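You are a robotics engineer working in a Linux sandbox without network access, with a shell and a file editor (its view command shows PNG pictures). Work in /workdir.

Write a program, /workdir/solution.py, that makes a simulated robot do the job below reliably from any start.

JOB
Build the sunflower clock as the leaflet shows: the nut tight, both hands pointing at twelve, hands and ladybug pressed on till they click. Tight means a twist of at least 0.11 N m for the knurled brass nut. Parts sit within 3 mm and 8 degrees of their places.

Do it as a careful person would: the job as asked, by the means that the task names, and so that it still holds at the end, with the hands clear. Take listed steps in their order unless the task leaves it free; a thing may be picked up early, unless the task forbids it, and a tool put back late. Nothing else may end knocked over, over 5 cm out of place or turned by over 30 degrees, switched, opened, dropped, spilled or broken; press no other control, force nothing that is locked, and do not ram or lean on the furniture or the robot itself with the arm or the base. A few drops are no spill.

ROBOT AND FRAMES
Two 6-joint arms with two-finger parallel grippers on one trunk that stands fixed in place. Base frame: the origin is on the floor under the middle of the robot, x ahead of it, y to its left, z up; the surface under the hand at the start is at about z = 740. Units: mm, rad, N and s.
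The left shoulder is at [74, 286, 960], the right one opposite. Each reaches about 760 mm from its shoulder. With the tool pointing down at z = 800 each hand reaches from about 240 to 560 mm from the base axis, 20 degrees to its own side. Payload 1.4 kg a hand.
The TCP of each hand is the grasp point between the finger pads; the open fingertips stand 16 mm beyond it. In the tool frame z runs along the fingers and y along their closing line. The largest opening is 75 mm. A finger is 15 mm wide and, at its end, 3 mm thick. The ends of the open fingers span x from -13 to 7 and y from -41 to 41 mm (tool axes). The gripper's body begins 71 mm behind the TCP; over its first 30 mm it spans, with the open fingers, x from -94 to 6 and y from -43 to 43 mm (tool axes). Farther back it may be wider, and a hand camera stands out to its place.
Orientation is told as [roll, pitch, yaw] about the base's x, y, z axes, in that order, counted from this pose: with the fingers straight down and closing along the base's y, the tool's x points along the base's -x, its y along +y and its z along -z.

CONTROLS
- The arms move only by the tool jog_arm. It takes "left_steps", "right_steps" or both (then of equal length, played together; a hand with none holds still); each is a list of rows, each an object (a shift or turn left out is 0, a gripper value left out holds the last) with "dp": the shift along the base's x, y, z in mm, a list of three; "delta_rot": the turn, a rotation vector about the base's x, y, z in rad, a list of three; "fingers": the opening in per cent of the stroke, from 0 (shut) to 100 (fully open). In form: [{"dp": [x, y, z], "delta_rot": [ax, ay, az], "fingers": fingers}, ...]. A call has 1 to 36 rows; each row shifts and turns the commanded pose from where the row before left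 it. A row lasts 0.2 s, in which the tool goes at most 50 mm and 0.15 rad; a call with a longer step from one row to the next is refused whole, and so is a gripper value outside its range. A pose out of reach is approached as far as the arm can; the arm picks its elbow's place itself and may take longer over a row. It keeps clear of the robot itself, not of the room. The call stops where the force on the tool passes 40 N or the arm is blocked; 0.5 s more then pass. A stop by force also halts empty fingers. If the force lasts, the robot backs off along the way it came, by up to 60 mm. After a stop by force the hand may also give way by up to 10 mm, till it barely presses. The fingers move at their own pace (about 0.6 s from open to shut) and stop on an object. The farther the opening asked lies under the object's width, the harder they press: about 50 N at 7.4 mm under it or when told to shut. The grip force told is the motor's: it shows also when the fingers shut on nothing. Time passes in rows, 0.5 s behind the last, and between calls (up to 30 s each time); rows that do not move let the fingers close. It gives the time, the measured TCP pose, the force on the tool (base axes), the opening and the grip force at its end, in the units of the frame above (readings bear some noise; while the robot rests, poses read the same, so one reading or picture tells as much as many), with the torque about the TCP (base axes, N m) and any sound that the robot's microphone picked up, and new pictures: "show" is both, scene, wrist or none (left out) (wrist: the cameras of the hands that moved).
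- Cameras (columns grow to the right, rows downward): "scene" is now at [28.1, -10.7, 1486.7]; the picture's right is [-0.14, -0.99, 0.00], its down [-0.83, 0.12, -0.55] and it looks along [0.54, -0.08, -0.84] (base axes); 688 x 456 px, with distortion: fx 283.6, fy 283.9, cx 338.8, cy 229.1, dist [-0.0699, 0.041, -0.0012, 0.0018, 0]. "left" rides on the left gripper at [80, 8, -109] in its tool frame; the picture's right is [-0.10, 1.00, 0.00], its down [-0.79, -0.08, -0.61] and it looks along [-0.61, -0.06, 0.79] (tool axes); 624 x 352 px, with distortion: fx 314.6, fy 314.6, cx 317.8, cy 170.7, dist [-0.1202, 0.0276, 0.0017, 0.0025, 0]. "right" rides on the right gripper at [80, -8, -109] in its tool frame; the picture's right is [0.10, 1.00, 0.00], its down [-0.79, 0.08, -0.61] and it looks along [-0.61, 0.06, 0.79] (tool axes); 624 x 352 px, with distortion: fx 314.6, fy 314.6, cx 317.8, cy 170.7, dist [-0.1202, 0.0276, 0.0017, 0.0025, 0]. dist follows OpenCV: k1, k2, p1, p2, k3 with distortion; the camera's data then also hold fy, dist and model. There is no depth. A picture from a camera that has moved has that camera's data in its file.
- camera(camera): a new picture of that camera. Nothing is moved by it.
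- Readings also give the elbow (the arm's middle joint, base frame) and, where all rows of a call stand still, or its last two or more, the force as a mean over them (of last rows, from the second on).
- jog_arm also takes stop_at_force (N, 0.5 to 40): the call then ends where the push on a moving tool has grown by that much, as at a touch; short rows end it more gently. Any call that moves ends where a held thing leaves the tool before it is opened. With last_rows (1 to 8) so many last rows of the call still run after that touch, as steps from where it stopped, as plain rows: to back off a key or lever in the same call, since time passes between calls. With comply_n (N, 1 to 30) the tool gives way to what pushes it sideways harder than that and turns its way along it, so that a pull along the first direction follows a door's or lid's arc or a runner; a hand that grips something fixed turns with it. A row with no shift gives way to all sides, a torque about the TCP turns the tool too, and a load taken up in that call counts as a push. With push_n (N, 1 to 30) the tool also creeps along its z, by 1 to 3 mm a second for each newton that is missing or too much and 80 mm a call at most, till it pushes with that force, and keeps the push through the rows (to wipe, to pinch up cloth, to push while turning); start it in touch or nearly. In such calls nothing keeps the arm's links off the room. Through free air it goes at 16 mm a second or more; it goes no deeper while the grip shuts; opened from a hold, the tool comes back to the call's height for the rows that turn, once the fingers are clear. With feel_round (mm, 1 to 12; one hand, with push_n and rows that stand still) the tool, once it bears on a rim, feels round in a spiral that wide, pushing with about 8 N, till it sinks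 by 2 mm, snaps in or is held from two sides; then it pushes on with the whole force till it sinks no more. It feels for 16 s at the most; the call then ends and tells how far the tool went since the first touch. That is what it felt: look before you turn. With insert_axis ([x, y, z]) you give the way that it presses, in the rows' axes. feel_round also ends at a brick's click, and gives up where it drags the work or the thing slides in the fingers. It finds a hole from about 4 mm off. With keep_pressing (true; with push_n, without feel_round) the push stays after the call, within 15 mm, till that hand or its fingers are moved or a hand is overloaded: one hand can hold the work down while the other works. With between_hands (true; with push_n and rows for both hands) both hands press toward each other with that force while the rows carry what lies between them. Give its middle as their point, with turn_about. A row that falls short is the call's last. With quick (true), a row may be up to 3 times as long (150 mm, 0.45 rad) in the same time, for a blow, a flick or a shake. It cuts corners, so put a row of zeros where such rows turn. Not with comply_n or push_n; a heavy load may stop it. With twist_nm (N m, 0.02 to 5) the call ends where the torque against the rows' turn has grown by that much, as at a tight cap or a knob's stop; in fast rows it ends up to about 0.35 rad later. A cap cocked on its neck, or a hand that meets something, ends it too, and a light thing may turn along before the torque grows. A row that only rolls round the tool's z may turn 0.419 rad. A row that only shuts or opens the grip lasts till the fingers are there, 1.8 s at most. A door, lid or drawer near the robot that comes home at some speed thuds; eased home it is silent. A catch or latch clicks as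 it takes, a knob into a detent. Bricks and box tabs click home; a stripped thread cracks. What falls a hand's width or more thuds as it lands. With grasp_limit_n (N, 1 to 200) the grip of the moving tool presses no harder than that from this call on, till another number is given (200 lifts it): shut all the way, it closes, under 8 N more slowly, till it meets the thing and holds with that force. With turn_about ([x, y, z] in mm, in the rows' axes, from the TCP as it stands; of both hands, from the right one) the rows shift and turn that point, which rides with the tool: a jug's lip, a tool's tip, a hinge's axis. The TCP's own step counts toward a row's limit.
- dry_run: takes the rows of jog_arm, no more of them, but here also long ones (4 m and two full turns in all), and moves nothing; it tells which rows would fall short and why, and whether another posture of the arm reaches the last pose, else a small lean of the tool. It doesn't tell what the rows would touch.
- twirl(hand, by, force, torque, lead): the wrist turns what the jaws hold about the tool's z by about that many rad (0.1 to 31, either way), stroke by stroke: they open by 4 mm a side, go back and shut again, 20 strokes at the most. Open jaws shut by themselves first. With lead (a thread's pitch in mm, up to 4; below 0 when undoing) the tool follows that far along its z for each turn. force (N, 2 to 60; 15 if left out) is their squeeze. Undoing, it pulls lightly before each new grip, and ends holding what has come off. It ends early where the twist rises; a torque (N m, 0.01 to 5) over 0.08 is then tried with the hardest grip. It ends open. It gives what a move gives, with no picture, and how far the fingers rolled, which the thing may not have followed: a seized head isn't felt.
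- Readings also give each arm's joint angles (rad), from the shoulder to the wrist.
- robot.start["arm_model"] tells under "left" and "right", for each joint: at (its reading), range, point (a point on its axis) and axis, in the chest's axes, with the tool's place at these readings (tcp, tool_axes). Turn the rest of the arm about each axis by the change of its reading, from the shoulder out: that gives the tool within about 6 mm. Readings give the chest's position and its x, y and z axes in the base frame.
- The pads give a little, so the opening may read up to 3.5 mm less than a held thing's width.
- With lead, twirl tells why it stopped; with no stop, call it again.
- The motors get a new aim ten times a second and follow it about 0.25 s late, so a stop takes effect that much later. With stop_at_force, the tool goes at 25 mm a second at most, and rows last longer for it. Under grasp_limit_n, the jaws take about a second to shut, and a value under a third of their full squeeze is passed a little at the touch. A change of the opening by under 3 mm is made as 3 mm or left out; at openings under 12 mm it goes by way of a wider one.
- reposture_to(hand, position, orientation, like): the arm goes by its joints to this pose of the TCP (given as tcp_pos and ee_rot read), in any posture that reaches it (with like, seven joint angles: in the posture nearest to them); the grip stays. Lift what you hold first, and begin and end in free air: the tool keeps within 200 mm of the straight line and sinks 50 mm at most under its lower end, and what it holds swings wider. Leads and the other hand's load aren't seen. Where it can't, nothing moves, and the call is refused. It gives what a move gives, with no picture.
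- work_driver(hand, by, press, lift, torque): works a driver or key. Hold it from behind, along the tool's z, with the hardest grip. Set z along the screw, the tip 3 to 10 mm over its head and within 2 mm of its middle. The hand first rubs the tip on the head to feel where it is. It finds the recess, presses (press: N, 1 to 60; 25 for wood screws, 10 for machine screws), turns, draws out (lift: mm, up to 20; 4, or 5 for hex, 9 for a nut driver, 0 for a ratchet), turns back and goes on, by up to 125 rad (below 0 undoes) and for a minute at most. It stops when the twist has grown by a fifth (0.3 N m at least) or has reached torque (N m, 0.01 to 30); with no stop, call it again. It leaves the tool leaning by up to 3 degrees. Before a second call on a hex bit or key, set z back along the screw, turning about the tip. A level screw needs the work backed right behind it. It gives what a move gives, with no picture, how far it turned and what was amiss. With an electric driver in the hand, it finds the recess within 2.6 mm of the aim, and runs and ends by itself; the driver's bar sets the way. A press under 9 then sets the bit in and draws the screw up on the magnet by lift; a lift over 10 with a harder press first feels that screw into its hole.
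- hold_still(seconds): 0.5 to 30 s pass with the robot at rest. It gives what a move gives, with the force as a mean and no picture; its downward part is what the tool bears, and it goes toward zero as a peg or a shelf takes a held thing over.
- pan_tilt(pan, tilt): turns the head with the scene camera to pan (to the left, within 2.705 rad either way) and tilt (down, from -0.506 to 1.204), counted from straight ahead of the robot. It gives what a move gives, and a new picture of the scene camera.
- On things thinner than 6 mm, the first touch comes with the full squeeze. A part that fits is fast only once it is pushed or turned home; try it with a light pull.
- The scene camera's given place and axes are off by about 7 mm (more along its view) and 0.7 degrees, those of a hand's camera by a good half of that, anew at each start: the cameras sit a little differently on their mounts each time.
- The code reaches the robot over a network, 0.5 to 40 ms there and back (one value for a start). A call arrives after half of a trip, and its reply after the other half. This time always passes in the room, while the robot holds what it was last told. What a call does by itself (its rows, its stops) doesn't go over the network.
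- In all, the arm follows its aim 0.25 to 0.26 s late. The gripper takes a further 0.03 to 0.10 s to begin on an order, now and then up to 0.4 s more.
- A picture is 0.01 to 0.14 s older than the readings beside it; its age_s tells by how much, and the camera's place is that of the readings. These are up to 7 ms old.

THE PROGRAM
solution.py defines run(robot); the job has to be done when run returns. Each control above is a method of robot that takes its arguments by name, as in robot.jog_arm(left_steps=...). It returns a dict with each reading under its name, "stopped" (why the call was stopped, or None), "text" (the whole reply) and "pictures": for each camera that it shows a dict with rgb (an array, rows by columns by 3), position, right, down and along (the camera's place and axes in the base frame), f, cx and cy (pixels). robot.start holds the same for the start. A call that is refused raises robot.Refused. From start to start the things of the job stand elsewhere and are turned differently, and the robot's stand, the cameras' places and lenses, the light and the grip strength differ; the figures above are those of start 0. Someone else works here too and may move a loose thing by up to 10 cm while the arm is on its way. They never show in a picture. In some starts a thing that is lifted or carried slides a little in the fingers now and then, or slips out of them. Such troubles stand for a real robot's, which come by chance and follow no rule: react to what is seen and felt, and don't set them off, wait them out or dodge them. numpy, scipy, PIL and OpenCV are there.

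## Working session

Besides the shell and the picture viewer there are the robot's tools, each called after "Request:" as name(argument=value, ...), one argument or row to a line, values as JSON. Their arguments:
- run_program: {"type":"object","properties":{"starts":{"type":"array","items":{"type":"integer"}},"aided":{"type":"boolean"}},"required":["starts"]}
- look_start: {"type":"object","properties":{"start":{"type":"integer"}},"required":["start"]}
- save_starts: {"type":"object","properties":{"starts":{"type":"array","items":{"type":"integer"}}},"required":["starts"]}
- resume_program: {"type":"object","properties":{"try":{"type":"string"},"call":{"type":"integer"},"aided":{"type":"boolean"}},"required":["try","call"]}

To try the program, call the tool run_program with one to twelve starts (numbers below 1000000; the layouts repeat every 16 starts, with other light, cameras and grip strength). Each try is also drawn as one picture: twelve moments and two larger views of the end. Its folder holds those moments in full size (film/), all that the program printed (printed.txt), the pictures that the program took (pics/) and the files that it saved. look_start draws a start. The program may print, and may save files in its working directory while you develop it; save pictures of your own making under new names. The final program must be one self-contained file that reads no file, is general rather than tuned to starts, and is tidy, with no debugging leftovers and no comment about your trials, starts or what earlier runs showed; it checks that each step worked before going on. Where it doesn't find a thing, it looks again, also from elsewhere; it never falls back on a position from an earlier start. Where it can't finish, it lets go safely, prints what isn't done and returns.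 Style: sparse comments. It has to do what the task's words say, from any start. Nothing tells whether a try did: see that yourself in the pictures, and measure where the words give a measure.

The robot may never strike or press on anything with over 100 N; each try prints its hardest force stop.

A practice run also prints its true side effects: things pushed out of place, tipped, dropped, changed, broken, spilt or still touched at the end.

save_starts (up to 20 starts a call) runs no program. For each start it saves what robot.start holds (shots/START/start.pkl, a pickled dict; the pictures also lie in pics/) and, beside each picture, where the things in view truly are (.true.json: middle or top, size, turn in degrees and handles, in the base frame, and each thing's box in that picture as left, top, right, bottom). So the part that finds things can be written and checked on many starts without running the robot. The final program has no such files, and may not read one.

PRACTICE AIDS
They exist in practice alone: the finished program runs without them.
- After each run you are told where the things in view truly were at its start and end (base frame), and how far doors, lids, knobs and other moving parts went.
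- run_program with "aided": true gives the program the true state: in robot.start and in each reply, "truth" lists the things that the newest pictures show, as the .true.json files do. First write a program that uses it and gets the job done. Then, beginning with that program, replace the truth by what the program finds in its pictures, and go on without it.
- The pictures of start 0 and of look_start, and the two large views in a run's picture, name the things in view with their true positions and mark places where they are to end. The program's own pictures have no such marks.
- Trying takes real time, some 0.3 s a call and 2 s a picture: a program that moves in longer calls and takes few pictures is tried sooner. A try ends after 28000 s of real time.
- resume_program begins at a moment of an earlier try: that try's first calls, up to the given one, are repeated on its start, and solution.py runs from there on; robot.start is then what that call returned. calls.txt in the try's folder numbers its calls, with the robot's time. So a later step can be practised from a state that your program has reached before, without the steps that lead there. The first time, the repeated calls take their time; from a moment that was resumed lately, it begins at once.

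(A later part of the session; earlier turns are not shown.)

```bash
cd /workdir && cat src/70_hands.py
```

```text
# ---------------------------------------------------------------- handling parts

class Hands(Planner):
    """The part in hand is held, and H is its pose in the tool's frame."""

    def opening(self, arm, U, width, things):
        """The widest opening that keeps the fingers well clear at the pose U."""
        rooms = {w: min(4, gap(apply(U, arm.points(w)), things)) for w in np.minimum(75, width + np.array([16, 12, 8]))}
        return float(max(rooms, key=rooms.get))

    def close_in(self, arm, U):
        for _ in range(2):
            arm.line(U, step=10)
            miss = (arm.T - U)[:3, 3]
            if abs(miss[2]) < 1.5 and norm(miss) < 3:
                return
        if norm(miss) > 4.5:
            raise Trouble("the fingers don't get down to their place")

    def take(self, thing, way):
        """Grips the thing; gives False if it lies otherwise than planned."""
        arm, pitch, yaw = way
        G, width, planned = hold(thing.kind, pitch, yaw), HOLDS[thing.kind][yaw][2], thing.T
        self.travel(arm, stand_off(planned @ G), min(75, width + 16), show=True)
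        self.rescan(arm.view(), thing)
        moved = untwist(inv(planned @ G) @ thing.T @ G)
        if norm(moved[:3]) > 22 or norm(moved[3:]) > 0.3 or not self.takes(thing, thing.T, [way]):
            return False
        opening = self.opening(arm, thing.T @ G, width, self.obstacles(thing))
        arm.line(stand_off(thing.T @ G, 22), opening=opening, show=True)
        found = self.pin_down(arm.view(), thing, thing.T)
        if found.good(0.35, 10):
            thing.T = found.T
        elif found.count >= 10 * found.share:
            self.lose(thing, "the %s isn't under the fingers")
        self.close_in(arm, thing.T @ G)
        H = inv(arm.T) @ thing.T
        log("   miss", untwist(G @ H) * DEG)  #D
        H[1, 3] -= (H @ G)[1, 3]
        arm.grip(0, show=True)
        if abs(arm.width - width + 1) > 3.5:
            self.lose(thing, "the fingers missed the %s")
        self.loose.remove(thing)
        self.held, self.H, self.way, thing.racked = thing, H, way, False
        found = self.in_hand(arm, arm.view(), (6, 4, 3, 2, 2), [2, 1, 0.3, 0.015, 0.015, 0.08])
        if found.good(0.35, 12):
            self.H = inv(arm.T) @ found.T
        return True

    def in_hand(self, arm, view, reaches, sigma, shape=None):
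        """Fits the held part; sigma is about the pinch, with y along the closing line."""
        x, z, _ = HOLDS[self.held.kind][self.way[2]]
        pinch = flat(x, 0, z + 3, self.way[2])
        return self.pin_down(view, self.held, arm.T @ self.H, (0,), reaches, sigma, pinch, shape)

    def has_slipped(self, arm):
        return arm.width < HOLDS[self.held.kind][self.way[2]][2] - 6

    def let_go(self, arm, lift=40):
        """Opens, rises and looks."""
        width = HOLDS[self.held.kind][self.way[2]][2] if self.held else arm.width
        near = [(s, T) for s, T in self.obstacles() if gap(apply(arm.T, arm.points(width + 3)), [(s, T)]) > 0.5]
        self.held = None
        arm.grip(self.opening(arm, arm.T, width, near))
        arm.line(raised(arm.T, lift), show=True)

    def put_down(self, arm, T):
        thing = self.held
        self.travel(arm, raised(T, 22) @ inv(self.H), show=True)
        self.check_grip(arm, arm.view())
        path = arm.straight(arm.T, T @ inv(self.H), 8)
        self.touch(arm, path + path[-1:], 1.5)
        thing.T = levelled(arm.T @ self.H, T[2, 3])
        self.loose.append(thing)
        self.let_go(arm)
        self.rescan(arm.view(), thing)

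    def touch(self, arm, path, push, **options):
        """Follows a path that may end in contact, with a push at its end."""
        why = arm.follow(path, free=False, push=np.r_[np.zeros(len(path)), push / 2, push][2:], **options)
        if why:
            raise Trouble("the %s arm was stopped: %s" % (arm.side, why))

    def check_grip(self, arm, view):
        """Takes note if the part has slid in the fingers."""
        if self.has_slipped(arm):
            raise Trouble("the %s has slipped out" % self.held.kind)
        T, P = arm.T @ self.H, self.held.shape.points
        P, shape = P[view.within(view.project(apply(T, P)))], NUT_TOP if self.held.kind == "nut" else None
        found = self.in_hand(arm, view, (5, 3, 2, 2), [1.5, 0.7, 1, 0.015, 0.03, 0.06], shape)
        if not found.good(0.55, 15):
            wide = self.in_hand(arm, view, (16, 12, 8, 5, 3, 2, 2), [5, 0.7, 4, 0.015, 0.15, 0.15], shape)
            found = wide if wide.share > found.share + 0.15 else found
        shift = np.linalg.norm(view.project(apply(found.T, P)) - view.project(apply(T, P)), axis=1).mean()
        if found.good(0.5, 15) and shift > 1.5:
            log("   SLID %.1f px" % shift)  #D
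            self.H = inv(arm.T) @ found.T

    def regard(self, arm, far=False, others=()):
        """Brings the clock and the part in hand up to date with the newest picture."""
        view = arm.view()
        mine = [(self.held.shape, arm.T @ self.H)] if self.held else others
        clock = self.clock_in(view, [4, 4, 3, 0.015, 0.015, 0.02 + 0.03 * far], (16, 12) * far + (8, 5, 3, 2, 2), mine)
        if clock is None:
            raise Trouble("the clock isn't where it was")
        self.clock = clock
        if self.held:
            self.check_grip(arm, view)
        return view

    def off(self, arm, seat):
        """The held part's pose as seen from the seat."""
        return inv(self.clock @ seat) @ arm.T @ self.H

    def hover(self, arm, seat, h):
        arm.line(raised(self.clock @ seat, h) @ inv(self.H), show=True)
        self.regard(arm)
        log("  hover", untwist(self.off(arm, seat)) * DEG)  #D

    def approach(self, arm, seat):
        """Brings the held part over its seat; gives the height above the seat of the first ledge to aim for."""
        kind = self.held.kind
        top, first = LEDGES[kind][0] - seat[2, 3], TIGHTEST.get(kind, LEDGES[kind][0]) - seat[2, 3]
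        for _ in range(3):
            self.travel(arm, raised(self.clock @ seat, top + 22) @ inv(self.H), show=True)
            self.regard(arm, far=True)
            log("  over", untwist(self.off(arm, seat)) * DEG)  #D
            if norm(self.off(arm, seat)[:2, 3]) < 12:
                break
        if arm.slack(self.clock @ seat @ inv(self.H)) <= 0 or lean(self.H @ hold(kind, *self.way[1:])) > 0.35:
            raise Trouble("the %s can't be brought to its seat as it is held" % kind)
        self.hover(arm, seat, top + 7)
        if first < top:
            self.hover(arm, seat, first + 5)
        return first

    def sink(self, arm, seat, level, push=0.0):
        """Lowers the part straight toward a height above its seat; gives the height that it gets to."""
        path = arm.straight(arm.T, raised(arm.T, min(-0.5, level - self.off(arm, seat)[2, 3])), 5)
        self.touch(arm, path + path[-1:] * bool(push), push)
        return self.off(arm, seat)[2, 3]

    def descend(self, arm, seat, aim, ledges, floor):
        """Lowers the part gently past the ledges; gives the one that it comes to stand on and where, or None."""
        within = 0.45 if self.held.kind in SNAPS else 0.7
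        if self.off(arm, seat)[2, 3] < ledges[0] + 3:
            arm.follow([arm.joints - np.eye(6)[1] * 0.008])
        turn = arm.aim_at(self.H, self.clock @ seat @ flat(*aim, ledges[0]), within)
        self.touch(arm, [arm.joints + np.eye(6)[1] * (turn + 0.004)], 0)
        log("  aimed", untwist(self.off(arm, seat)) * DEG)  #D
        for ledge in ledges:
            height = self.sink(arm, seat, ledge - 3.5)
            stood = self.off(arm, seat)[:3, 3]
            if height > ledge - 2.5 and self.sink(arm, seat, ledge - 1, 3.0) > ledge - 3.3:
                return ledge, stood
        height = self.sink(arm, seat, floor, 2.5)
        ledge = min(ledges + [floor + (self.held.kind in SNAPS)], key=lambda z: abs(z - height))
        return (ledge if ledge in ledges else None), stood

    def insert(self, arm, seat, floor=0.0):
        """Lowers the held part into its seat; where it comes to stand on a ledge, tries again close by."""
        kind = self.held.kind
        first, ledges = self.approach(arm, seat), [z - seat[2, 3] for z in LEDGES[kind]]
        spots = np.array(list(itertools.product(np.arange(-3, 3.1, 0.25), repeat=2)))
        close = np.linalg.norm(spots[:, None] - spots, axis=2) < 0.75
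        sight = unit(inv(self.clock @ seat)[:2, :3] @ (arm.T @ arm.mount)[:3, 2])
        chance = np.exp(-0.5 * (spots @ sight) ** 2 - (spots @ [-sight[1], sight[0]]) ** 2)
        for _ in range(20):
            arm.heard = ""
            ledge, stood = self.descend(arm, seat, spots[(close @ chance).argmax()], [z for z in ledges if z <= first], floor)
            log("  landed", ledge, stood, untwist(self.off(arm, seat)) * DEG, arm.reply[arm.side + "_contact_force"], arm.heard)  #D
            if kind == "dial" and ledge in (None, ledges[-1]):
                if self.turn_in(arm, seat):
                    return
            elif ledge is None and (kind not in SNAPS or self.press_home(arm)):
                return
            elif ledge is not None:
                first = min(ledges, key=lambda z: abs(z - stood[2]))
                T = arm.T @ self.H
                ray = (T - arm.T @ arm.mount)[:3, 3]
                self.H = inv(arm.T) @ pose(ray * np.clip(0.7 * (first - stood[2]), -2.5, 2.5) / ray[2]) @ T
            chance *= np.where(np.linalg.norm(spots - stood[:2], axis=1) < 0.75, 0.25, 1)
            arm.bear(arm.T, 0, rows=1)
            self.hover(arm, seat, first + 6)
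        raise Trouble("the %s doesn't go into its seat" % kind)

    def turn_in(self, arm, seat):
        """Turns the dial to and fro till its pin drops in."""
        for swing in (0, 0.05, 0.11, 0.2):
            turns = np.r_[np.arange(0, swing, 0.015), np.arange(swing, -swing, -0.015), np.arange(-swing, 0, 0.03), 0]
            path = [arm.chain.ik(self.clock @ seat @ flat(0, 0, 0, a) @ inv(self.H)) for a in turns]
            if swing:
                arm.follow(path, free=False, push=2.0, show=True)
                self.regard(arm)
                log("  turned", untwist(self.off(arm, seat)) * DEG)  #D
            if self.off(arm, seat)[2, 3] < 2.5:
                return True
        return False

    def press_home(self, arm):
        """Presses till the part clicks."""
        T = arm.T
        for force in (12, 17, 23, 30):
            if not arm.heard:
                arm.bear(T, force)
                log("  press", force, arm.reply[arm.side + "_contact_force"], arm.heard, (arm.T - T)[:3, 3])  #D
        clicked = bool(arm.heard)
        arm.bear(raised(T, -1.0 * clicked), 0)
        return clicked

    def seated(self, view, kind, seat):
        """The part's pose on the clock if the picture shows it in its seat (the nut: on its thread), else None."""
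        others = [(s, self.clock @ T) for s, T in self.built]
        shape, leeway, sigma = SHAPES[kind], 3, [1, 1, 0.7, 0.02, 0.06, 0.06]
        if kind == "nut":
            shape, leeway, sigma, seat = NUT_TOP, 7, [0.7, 0.7, 4, 0.02, 0.02, 0.01], raised(seat, 3.5)
        elif kind in SNAPS:
            sigma = [1, 1, 0.3, 0.02, 0.02, 0.1]
        found = refine(view, [(shape, HERE)], self.clock @ seat, sigma, others, (9,) * (leeway > 3) + (6, 4, 3, 2, 2))
        E = inv(self.clock @ seat) @ found.T
        log("  seated %.2f %d" % (found.share, found.count), untwist(E) * DEG)  #D
        if found.good(0.3 if kind == "movement" else 0.4, 12) and norm(E[:2, 3]) < 2.8 and abs(E[2, 3]) < leeway:
            return seat @ E
        return None

    def tick_off(self, kind, seat, T):
        self.built.append((NUT_TOP if kind == "nut" else SHAPES[kind], seat if kind in ("movement", "dial") else T))
        self.open[kind] = [s for s in self.open[kind] if s is not seat]

    def install(self, arm, seat):
        kind = self.held.kind
        self.insert(arm, seat)
        if kind not in SNAPS:
            self.sink(arm, seat, 0, 4.0)
            arm.bear(arm.T, 0, rows=1)
        self.lost, self.placed = apply(self.clock @ seat, SHAPES[kind].middle), kind
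        self.let_go(arm)
        for _ in range(2):
            T = self.seated(self.regard(arm, others=[(SHAPES[kind], self.clock @ seat)]), kind, seat)
            if T is not None:
                return self.tick_off(kind, seat, T)
            arm.line(raised(arm.T, 30), show=True)
        raise Trouble("the %s isn't in its seat" % kind)

    def draw(self, thing, arm, shift):
        """Draws a thing over the table with a fingertip."""
        lane, planned = unit(shift), thing.middle
        self.travel(arm, stand_off(self.purchase(thing, arm, lane)[0]), 6, show=True)
        self.rescan(arm.view(), thing)
        U, push, longest = self.purchase(thing, arm, lane) or (None, 0, 0)
        if longest and norm(thing.middle - planned) < 20:
            shift = lane * min(longest, norm(shift))
            arm.line(raised(U, 14))
            if push:
                self.touch(arm, arm.straight(arm.T, U, 4) + [arm.chain.ik(U)] * 2, push)
            else:
                arm.line(U, step=5)
            log("  purchase", push, (arm.T - U)[:3, 3])  #D
            arm.follow(arm.straight(U, pose(shift) @ U, 8), free=False, push=push)
            log("  drawn", (arm.T - U)[:3, 3], shift, arm.reply[arm.side + "_contact_force"])  #D
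            thing.T = pose((arm.T - U)[:3, 3] * [0.8, 0.8, 0]) @ thing.T
            arm.bear(arm.T, 0, rows=1)
            arm.line(raised(arm.T, 16))
            arm.line(stand_off(arm.T, 55), show=True)
            self.rescan(arm.view(), thing)
            log("  moved", thing.middle - planned)  #D

    def slide(self, way, goal):
        """Slides the clock over the table by its movement."""
        arm, pitch, yaw = way
        G, planned = SEATS["movement"][0] @ hold("movement", pitch, yaw), self.clock
        self.travel(arm, stand_off(planned @ G), 68, show=True)
        self.regard(arm, far=True)
        if norm((self.clock - planned)[:2, 3]) > 15:
            return
        arm.line(stand_off(self.clock @ G, 22), show=True)
        self.regard(arm)
        self.close_in(arm, self.clock @ G)
        arm.grip(0)
        start, H = levelled(self.clock, self.clock[2, 3]), inv(arm.T) @ self.clock
        n = math.ceil(max(norm((goal - start)[:2, 3]) / 8, abs(wrap(heading(goal) - heading(start))) / 0.06))
        arm.follow([arm.chain.ik(T @ inv(H)) for T in between(start, levelled(goal, start[2, 3]), n)], free=False, push=1.5)
        arm.bear(arm.T, 0, rows=1)
        self.clock = levelled(arm.T @ H, start[2, 3])
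        self.let_go(arm)
        self.regard(arm, far=True)

    def twist_on(self, arm):
        """The moment with which the nut resists a clockwise turn, friction included."""
        axis = arm.T[:3, 2]
        return float(np.array(arm.reply[arm.side + "_moment"]) @ axis / axis[2])

    def is_tight(self, arm, idle):
        """Whether several readings agree on a twist well over what the nut needs."""
        readings = [self.twist_on(arm) - idle]
        while len(readings) < 5 and np.mean(readings) > TIGHT:
            arm.jog([{}])
            readings.append(self.twist_on(arm) - idle)
        log("  twist", np.array(readings) * 100, arm.heard)  #D
        return np.mean(readings) > TIGHT + 0.06

    def screw(self, arm, pitch):
        """Runs the nut down its thread stroke by stroke, and tightens it."""
        seat, G = SEATS["nut"][0], hold("nut", pitch, 0)
        low, high = self.stroke(arm, pitch, self.clock)
        idle, careful, run = [0.04], 0, 0.0

        def at(yaw, h=0.0):
            return flat(*(self.clock @ seat)[:3, 3], yaw) @ raised(G, h)

        def path(a, b, step, h=0.0):
            return [arm.chain.ik(at(yaw, h)) for yaw in np.linspace(a, b, max(1, math.ceil(abs(b - a) / step)) + 1)[1:]]

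        def now():
            return (low + high) / 2 + wrap(heading(arm.T @ inv(G)) - (low + high) / 2)

        while run < 80:
            back = arm.straight(arm.T, at(now(), 10), 10) + path(now(), high, 0.14, 10) + [arm.chain.ik(at(high, 9))]
            arm.glide(back, opening=42, show=True)
            self.seated(self.regard(arm), "nut", seat)
            self.close_in(arm, at(high))
            arm.grip(0)
            if abs(arm.width - 24.7) > 3.5:
                break
            while now() - low > 0.25:
                start = now()
                if careful:
                    arm.follow(path(start, start - 0.15, 0.04) + [arm.chain.ik(at(start - 0.15))] * 2, free=False, push=8.0)
                    log("  slow %.2f %.3f" % (run, start - now()), "lead %.3f" % (arm.chain.ik(arm.aim) - arm.q - arm.centre)[5])  #D
                    if self.is_tight(arm, np.median(idle)):
                        arm.bear(at(now()), 0, rows=2)
                        return self.let_go(arm)
                    careful = careful - 1 if self.twist_on(arm) - np.median(idle) < TIGHT else 3
                elif arm.follow(path(start, low, 0.14), free=False, push=4.0, twist_nm=0.14):
                    careful = 3
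                    log("  stop %.1f %.2f" % (run + start - now(), self.twist_on(arm)), arm.reply["stopped"][:30] if arm.reply["stopped"] else "")  #D
                else:
                    careful = 3 * (self.twist_on(arm) - np.median(idle) > TIGHT)
                    idle.append(self.twist_on(arm))
                    log("  stroke %.1f %.2f" % (run + start - now(), self.twist_on(arm)), (inv(at(now())) @ arm.T)[:3, 3])  #D
                run += max(0.1, start - now())
                if run > 80:
                    break
            arm.bear(at(now()), 0, rows=1)
            arm.grip(42)
        self.threaded, self.lost = False, apply(self.clock, seat[:3, 3])
        raise Trouble("the nut doesn't take the thread")
```

```bash
cd /workdir && cat src/80_job.py dev/h.py dev/x2.py
```

```text
# ---------------------------------------------------------------- the job

class Job(Hands):
    def __init__(self, robot):
        super().__init__(robot)
        self.slides, self.draws, self.way, self.placed = 0, dict.fromkeys(SEATS, 0), None, None

    def nearest(self, p):
        return min(self.arms, key=lambda arm: norm((p - arm.chain.base)[:2]) + 100 * (arm is not self.working))

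    def ready(self, arm):
        """Whether the arm was calibrated already; it is afterwards."""
        return arm.calibrated or bool(self.calibrate(arm))

    def hard_to_reach(self, kind, seat):
        """Whether the clock should come nearer; once the dial is on, it can't be taken any more."""
        if kind == "dial":
            seats = [(k, s) for k in self.open for s in self.open[k]]
            return any(max(self.puts(k, s, self.clock, []).values(), default=-9) < -0.2 for k, s in seats)
        movable = not self.open["movement"] and self.open["dial"]
        return movable and max(self.puts(kind, seat, self.clock, self.obstacles()).values(), default=-9) < -0.5

    def tighten(self):
        puts = self.puts("nut", None, self.clock, [])
        if not puts:
            raise Trouble("the nut is out of reach")
        arm, pitch, _ = max(puts, key=lambda way: puts[way] + 0.2 * (way[0] is self.working))
        if self.ready(arm):
            low, high = self.stroke(arm, pitch, self.clock)
            if arm.parked or norm((arm.T - self.clock)[:2, 3]) > 25:
                self.travel(arm, flat(*apply(self.clock, (0, 0, 95)), (low + high) / 2) @ hold("nut", pitch, 0), 42, True)
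                self.regard(arm, far=True)
            self.screw(arm, pitch)
            self.tick_off("nut", *self.open["nut"] * 2)

    def advance(self, kind):
        """One move toward having a part of this kind in its seat."""
        if kind == "nut" and self.threaded:
            return self.tighten()
        thing, seat, way, T = self.plan(kind)
        log("PLAN", kind, thing.T[:2, 3], way and (way[0].side, way[1], round(way[2], 2)), "seat", seat[:2, 3], "via", None if T is None else T[:2, 3])  #D
        if self.slides < 3 and self.hard_to_reach(kind, seat) and (better := self.better_place()):
            log("SLIDE", untwist(inv(self.clock) @ better[1]) * DEG)  #D
            if self.ready(better[0][0]):
                self.slides += 1
                self.slide(*better)
            return
        ease = self.takes(thing, thing.T, [way])[way] if way else -5
        if ease < -0.58 and (way is None or self.draws[kind] < 2 + len(SEATS[kind])):
            score, arm, shift = self.pull(thing)
            if score > ease + 0.15:
                log("DRAW", arm.side, shift, "%.2f %.2f" % (ease, score))  #D
                if self.ready(arm):
                    self.draws[kind] += 1
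                    self.draw(thing, arm, shift)
                return
        if way is None:
            self.lose(thing, "the %s can't be brought to its seat")
        arm, self.placed = way[0], None
        if self.ready(arm) and self.take(thing, way):
            if T is not None:
                self.put_down(arm, T)
            elif kind == "nut":
                low, high = self.stroke(arm, way[1], self.clock)
                yaw = np.clip(arm.bearing(self.clock[:3, 3]), low + 0.2, high - 0.2) - way[2]
                self.insert(arm, seat @ flat(0, 0, 0, yaw - heading(self.clock)), THREAD_START - seat[2, 3])
                self.threaded = True
                self.let_go(arm, 20)
            else:
                self.install(arm, seat)

    def withdraw(self):
        """Lifts the working hand out of whatever it is in."""
        arm = self.working
        if self.held and self.has_slipped(arm):
            self.lost, self.held = apply(arm.T @ self.H, self.held.shape.middle), None
        if not arm.parked:
            arm.bear(arm.T, 0, rows=1)
            if not self.held:
                arm.grip(arm.width + 10)
            arm.follow(arm.straight(arm.T, raised(arm.T, max(20, 840 - arm.T[2, 3]))), free=False)

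    def lay_aside(self):
        """Puts the held part down on a free spot."""
        thing, arm = self.held, self.working
        poses = (flat(*place, TABLE, yaw) @ pose(-thing.shape.middle * [1, 1, 0]) for place in self.places(thing) for yaw in ANY)
        if thing.kind == "dial" and STAND in self.fixtures:
            poses = itertools.chain(poses, (self.fixtures[STAND] @ flat(0, 0, DIAL_STAND, yaw) for yaw in ANY))
        for T in poses:
            U = T @ inv(self.H)
            if min(arm.slack(V, 75) for V in (U, raised(U, 40))) > 0.02 and gap(apply(U, arm.points(arm.width + 10)), self.obstacles()) > 1:
                return self.put_down(arm, T)
        raise Trouble("there is no room to put the %s down" % thing.kind)

    def rests(self, view, thing, T):
        """The poses along the line of sight through T at which the thing would lie on something."""
        P, things = apply(T, thing.shape.points[::2]), self.obstacles()
        ray = apply(T, thing.shape.middle) - view.T[:3, 3]
        shifts = [ray / ray[2] * (TABLE + h - P[:, 2].min()) for h in range(75)]
        free = [False] + [gap(P + shift, things) > -0.5 for shift in shifts]
        return [pose(shift) @ T for shift, below, here in zip(shifts, free, free[1:]) if here and not below]

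    def pick_out(self, view, kind, site):
        """Looks in a picture for a stray part near the site, wherever it has come to rest."""
        thing, fits = Thing(kind, HERE), []
        for rough in spot(view, [(thing.shape, HERE)], TABLE + 15, around(pose(site), 140), 6, bare=False, least=0.35):
            for T in self.rests(view, thing, rough):
                if self.is_new(Thing(kind, T)):
                    fits.append(self.pin_down(view, thing, T, TURNS.get(kind, (0,)), (14, 10, 7, 5, 3, 2, 2), [6, 6, 2, 0.2, 0.2, 0.3]))
        for found in sorted(fits, key=lambda f: -f.share)[:3]:
            for T in sorted(self.rests(view, thing, found.T), key=lambda T: norm((T - found.T)[:3, 3]))[:1]:
                if lean(T) < 0.12 and T[2, 3] < TABLE + 6:
                    T = levelled(T, TABLE)
                again = self.pin_down(view, thing, T)
                thing.T = again.T
                if again.good(0.5, 14) and self.is_new(thing):
                    return self.loose.append(thing)

    def check_seats(self, view, kind):
        """Takes note of a missing part that sits in a seat after all."""
        for seat in self.open[kind]:
            T = self.seated(view, kind, seat) if self.missing(kind) else None
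            if T is None:
                continue
            if kind == "nut":
                self.threaded = True
            elif kind in SNAPS and self.placed != kind:
                self.loose.append(Thing(kind, raised(self.clock @ T, 2)))
            else:
                self.tick_off(kind, seat, T)

    def hunt(self, kind):
        """Looks for a missing part with the hands' cameras: where it was last, on the clock, then all over."""
        sweep = [np.array([x, y, TABLE]) for y in (-130, 130, -380, 380, -600) for x in (350, 570)]
        for n, site in enumerate([self.lost] * 3 * (self.lost is not None) + [self.clock[:3, 3]] + sweep):
            site, arm = np.r_[site[:2], TABLE + 15], self.nearest(site)
            self.ready(arm)
            poses = (self.eyeing(arm, site, yaw, pitch, distance)
                     for pitch, distance in ((0.25, 230), (0, 240), (-0.3, 280), (-0.6, 340), (-0.85, 420))
                     for yaw in np.roll([0, 1.0, -1.0], n))
            for T in itertools.islice((T for T in poses if arm.slack(T, 75) > 0.02 and T[2, 3] > 835), 1):
                self.travel(arm, T, 75, show=True)
                view = arm.view()
                clock = self.clock_in(view, [6, 6, 3, 0.015, 0.015, 0.05], (16, 12, 8, 5, 3, 2, 2))
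                if clock is not None:
                    self.clock = clock
                    self.check_seats(view, kind)
                if self.missing(kind):
                    self.pick_out(view, kind, site)
                log("HUNT", kind, site, self.missing(kind))  #D
            if not self.missing(kind):
                return
        raise Trouble("the %s is not to be found" % kind)

    def recover(self, kind):
        self.withdraw()
        self.survey()
        if self.held:
            self.lay_aside()
        elif self.missing(kind) and (self.lost is not None or all(t.kind != kind for t in self.loose)):
            self.hunt(kind)
        self.lost = None

    def work(self):
        for kind in SEATS:
            moves, troubles, upset = 0, 0, False
            while self.open[kind]:
                snapshot(self)  #D
                moves += 1
                if moves > 16 + 6 * len(SEATS[kind]):
                    raise Trouble("the %s doesn't get done" % kind)
                try:
                    if not any(arm.calibrated for arm in self.arms):
                        self.survey()
                        self.calibrate(self.nearest(self.clock[:3, 3]))
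                    elif upset:
                        self.recover(kind)
                    else:
                        self.advance(kind)
                    upset = False
                except Trouble as trouble:
                    troubles, upset = troubles + 1, True
                    log("TROUBLE", trouble)  #D
                    if troubles > 6 + len(SEATS[kind]):
                        raise trouble

    def stand_down(self):
        """Leaves the hands empty and clear of the work."""
        with contextlib.suppress(Trouble):
            if any(self.open.values()):
                self.withdraw()
            if self.held:
                self.lay_aside()
        for arm in self.arms:
            with contextlib.suppress(Trouble):
                self.park(arm)


def run(robot):
    job = Job(robot)
    try:
        job.work()
    except Trouble as trouble:
        print("Not done: %s (%s)." % (", ".join(kind for kind in SEATS if job.open[kind]), trouble))
    job.stand_down()


import sys,time,pickle,os;sys.path.insert(0,'/workdir/dev');import rec
np.set_printoptions(precision=1,suppress=True,linewidth=200)
DEG=np.array([1,1,1,57.3,57.3,57.3]);REC=None
def log(*a):
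    if REC is not None: print('[%d]'%REC.n,*a,file=REC.txt,flush=True)
    elif os.environ.get('V'): print(*a)
def truth(reply):
    out=[]
    for t in reply.get('truth',[]):
        n=t['name'];c=t['centre'];y=math.radians(t['yaw'])
        k=[k for k in ('back','movement','orange petal','yellow petal','leaf','dial') if k in n][0]
        if k=='back': T=flat(c[0],c[1],740,y+math.pi/2)@flat(48.5,0,0)
        elif k in('movement','dial'): T=flat(c[0],c[1],740+24*(k=='dial'),y+math.pi/2)
        else: T=flat(c[0],c[1],740,y)@flat(-24 if k=='leaf' else -21.5,0,0)
        out.append((k,T))
    return out
NAMED={**SHAPES,'nuttop':NUT_TOP,'stand':STAND,'leaflet':LEAFLET}
class Pk(pickle.Pickler):
    def persistent_id(s,o):
        if isinstance(o,Shape): return ('shape',[k for k,v in NAMED.items() if v is o][0])
        if isinstance(o,rec.Rec): return ('robot',)
        if isinstance(o,type) and o.__name__ in('Job','Hands','Planner','Arm','Chain','Thing'): return ('class',o.__name__)
        if isinstance(o,dict) and 'pictures' in o: return ('reply',)
class Un(pickle.Unpickler):
    def persistent_load(s,p): return NAMED[p[1]] if p[0]=='shape' else REC if p[0]=='robot' else globals()[p[1]] if p[0]=='class' else None
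class Halt(Exception): pass
LIMIT=int(open('/workdir/dev/limit.txt').read()) if os.path.exists('/workdir/dev/limit.txt') else 99999
def snapshot(job):
    if REC is None: return
    if REC.n>LIMIT: raise Halt()
    import io;b=io.BytesIO();Pk(b).dump(job);REC.note('job',b.getvalue())
def restore(folder,n):
    import io;return Un(io.BytesIO([o for k,t,name,kw,o in rec.load(folder) if name=='note' and k==n][-1])).load()
if 'run' in globals():
  _run=run
  def run(robot):
    global REC
    REC=rec.Rec(robot);REC.txt=open('log.txt','w');t0=time.time()
    try:
        if os.path.exists('/workdir/dev/resume.txt') and robot.start['t']>0:
            folder,n=open('/workdir/dev/resume.txt').read().split();job=restore(folder,int(n));REC.n=int(n)
            for a in job.arms:
                a.reply=robot.start
                if not hasattr(a,'aim'): a.aim,a.centre,a.doubt=a.chain.fk(a.q+a.lead),np.zeros(6),1.0
            try: job.work()
            except Trouble as e: print('Not done',e)
            job.stand_down()
        else: _run(REC)
    except Halt: print('halted')
    finally: print('real %.0f s, %d calls'%(time.time()-t0,REC.n))

def run(robot):
    global REC
    REC=rec.Rec(robot);REC.txt=open('log.txt','w')
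    J=restore('/workdir/runs/031_start24',90);REC.n=90
    for a in J.arms: a.reply=robot.start
    thing=[t for t in J.loose if t.kind=='orange petal'][0];arm=J.arms[1];lane=unit(np.array([-57.2,28.7,0]))
    def tell(tag,show=True):
        r=arm.reply;th=[(x['centre'],x.get('tilt')) for x in r['truth'] if 'orange' in x['name'] and x['centre'][0]>640]
        s=''
        if show and arm.side in r['pictures']:
            f=refine(arm.view(),[(thing.shape,HERE)],thing.T,[8,8,8,.01,.01,.2],reaches=(30,20,14,10,7,5,3,2,2));s='seen %.2f %s'%(f.share,(f.T-thing.T)[:3,3])
        log(tag,'t',r['t'],'tip',apply(arm.T,(0,0,16)),'lead',(arm.chain.ik(arm.aim)-arm.q)*1e3,r['left_contact_force'],th,s)
    J.travel(arm,stand_off(J.purchase(thing,arm,lane)[0]),6,show=True);J.rescan(arm.view(),thing);tell('off')
    U=J.purchase(thing,arm,lane)[0];log(thing.T[:3,3],apply(U,(0,0,16)))
    for h in (45,30,20,14):
        arm.line(raised(U,h),step=8);tell('h%d'%h)
        arm.jog([{}],True);tell('  still')
    arm.line(stand_off(U),show=True);tell('off')
    arm.line(raised(U,14));tell('fast')
    for k in range(3): arm.jog([{}],k==2);tell('  still')
    REC.camera(camera='scene')
    arm.line(U,step=5,show=True);tell('U')
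    arm.line(raised(U,30),step=5,show=True);tell('up')
```

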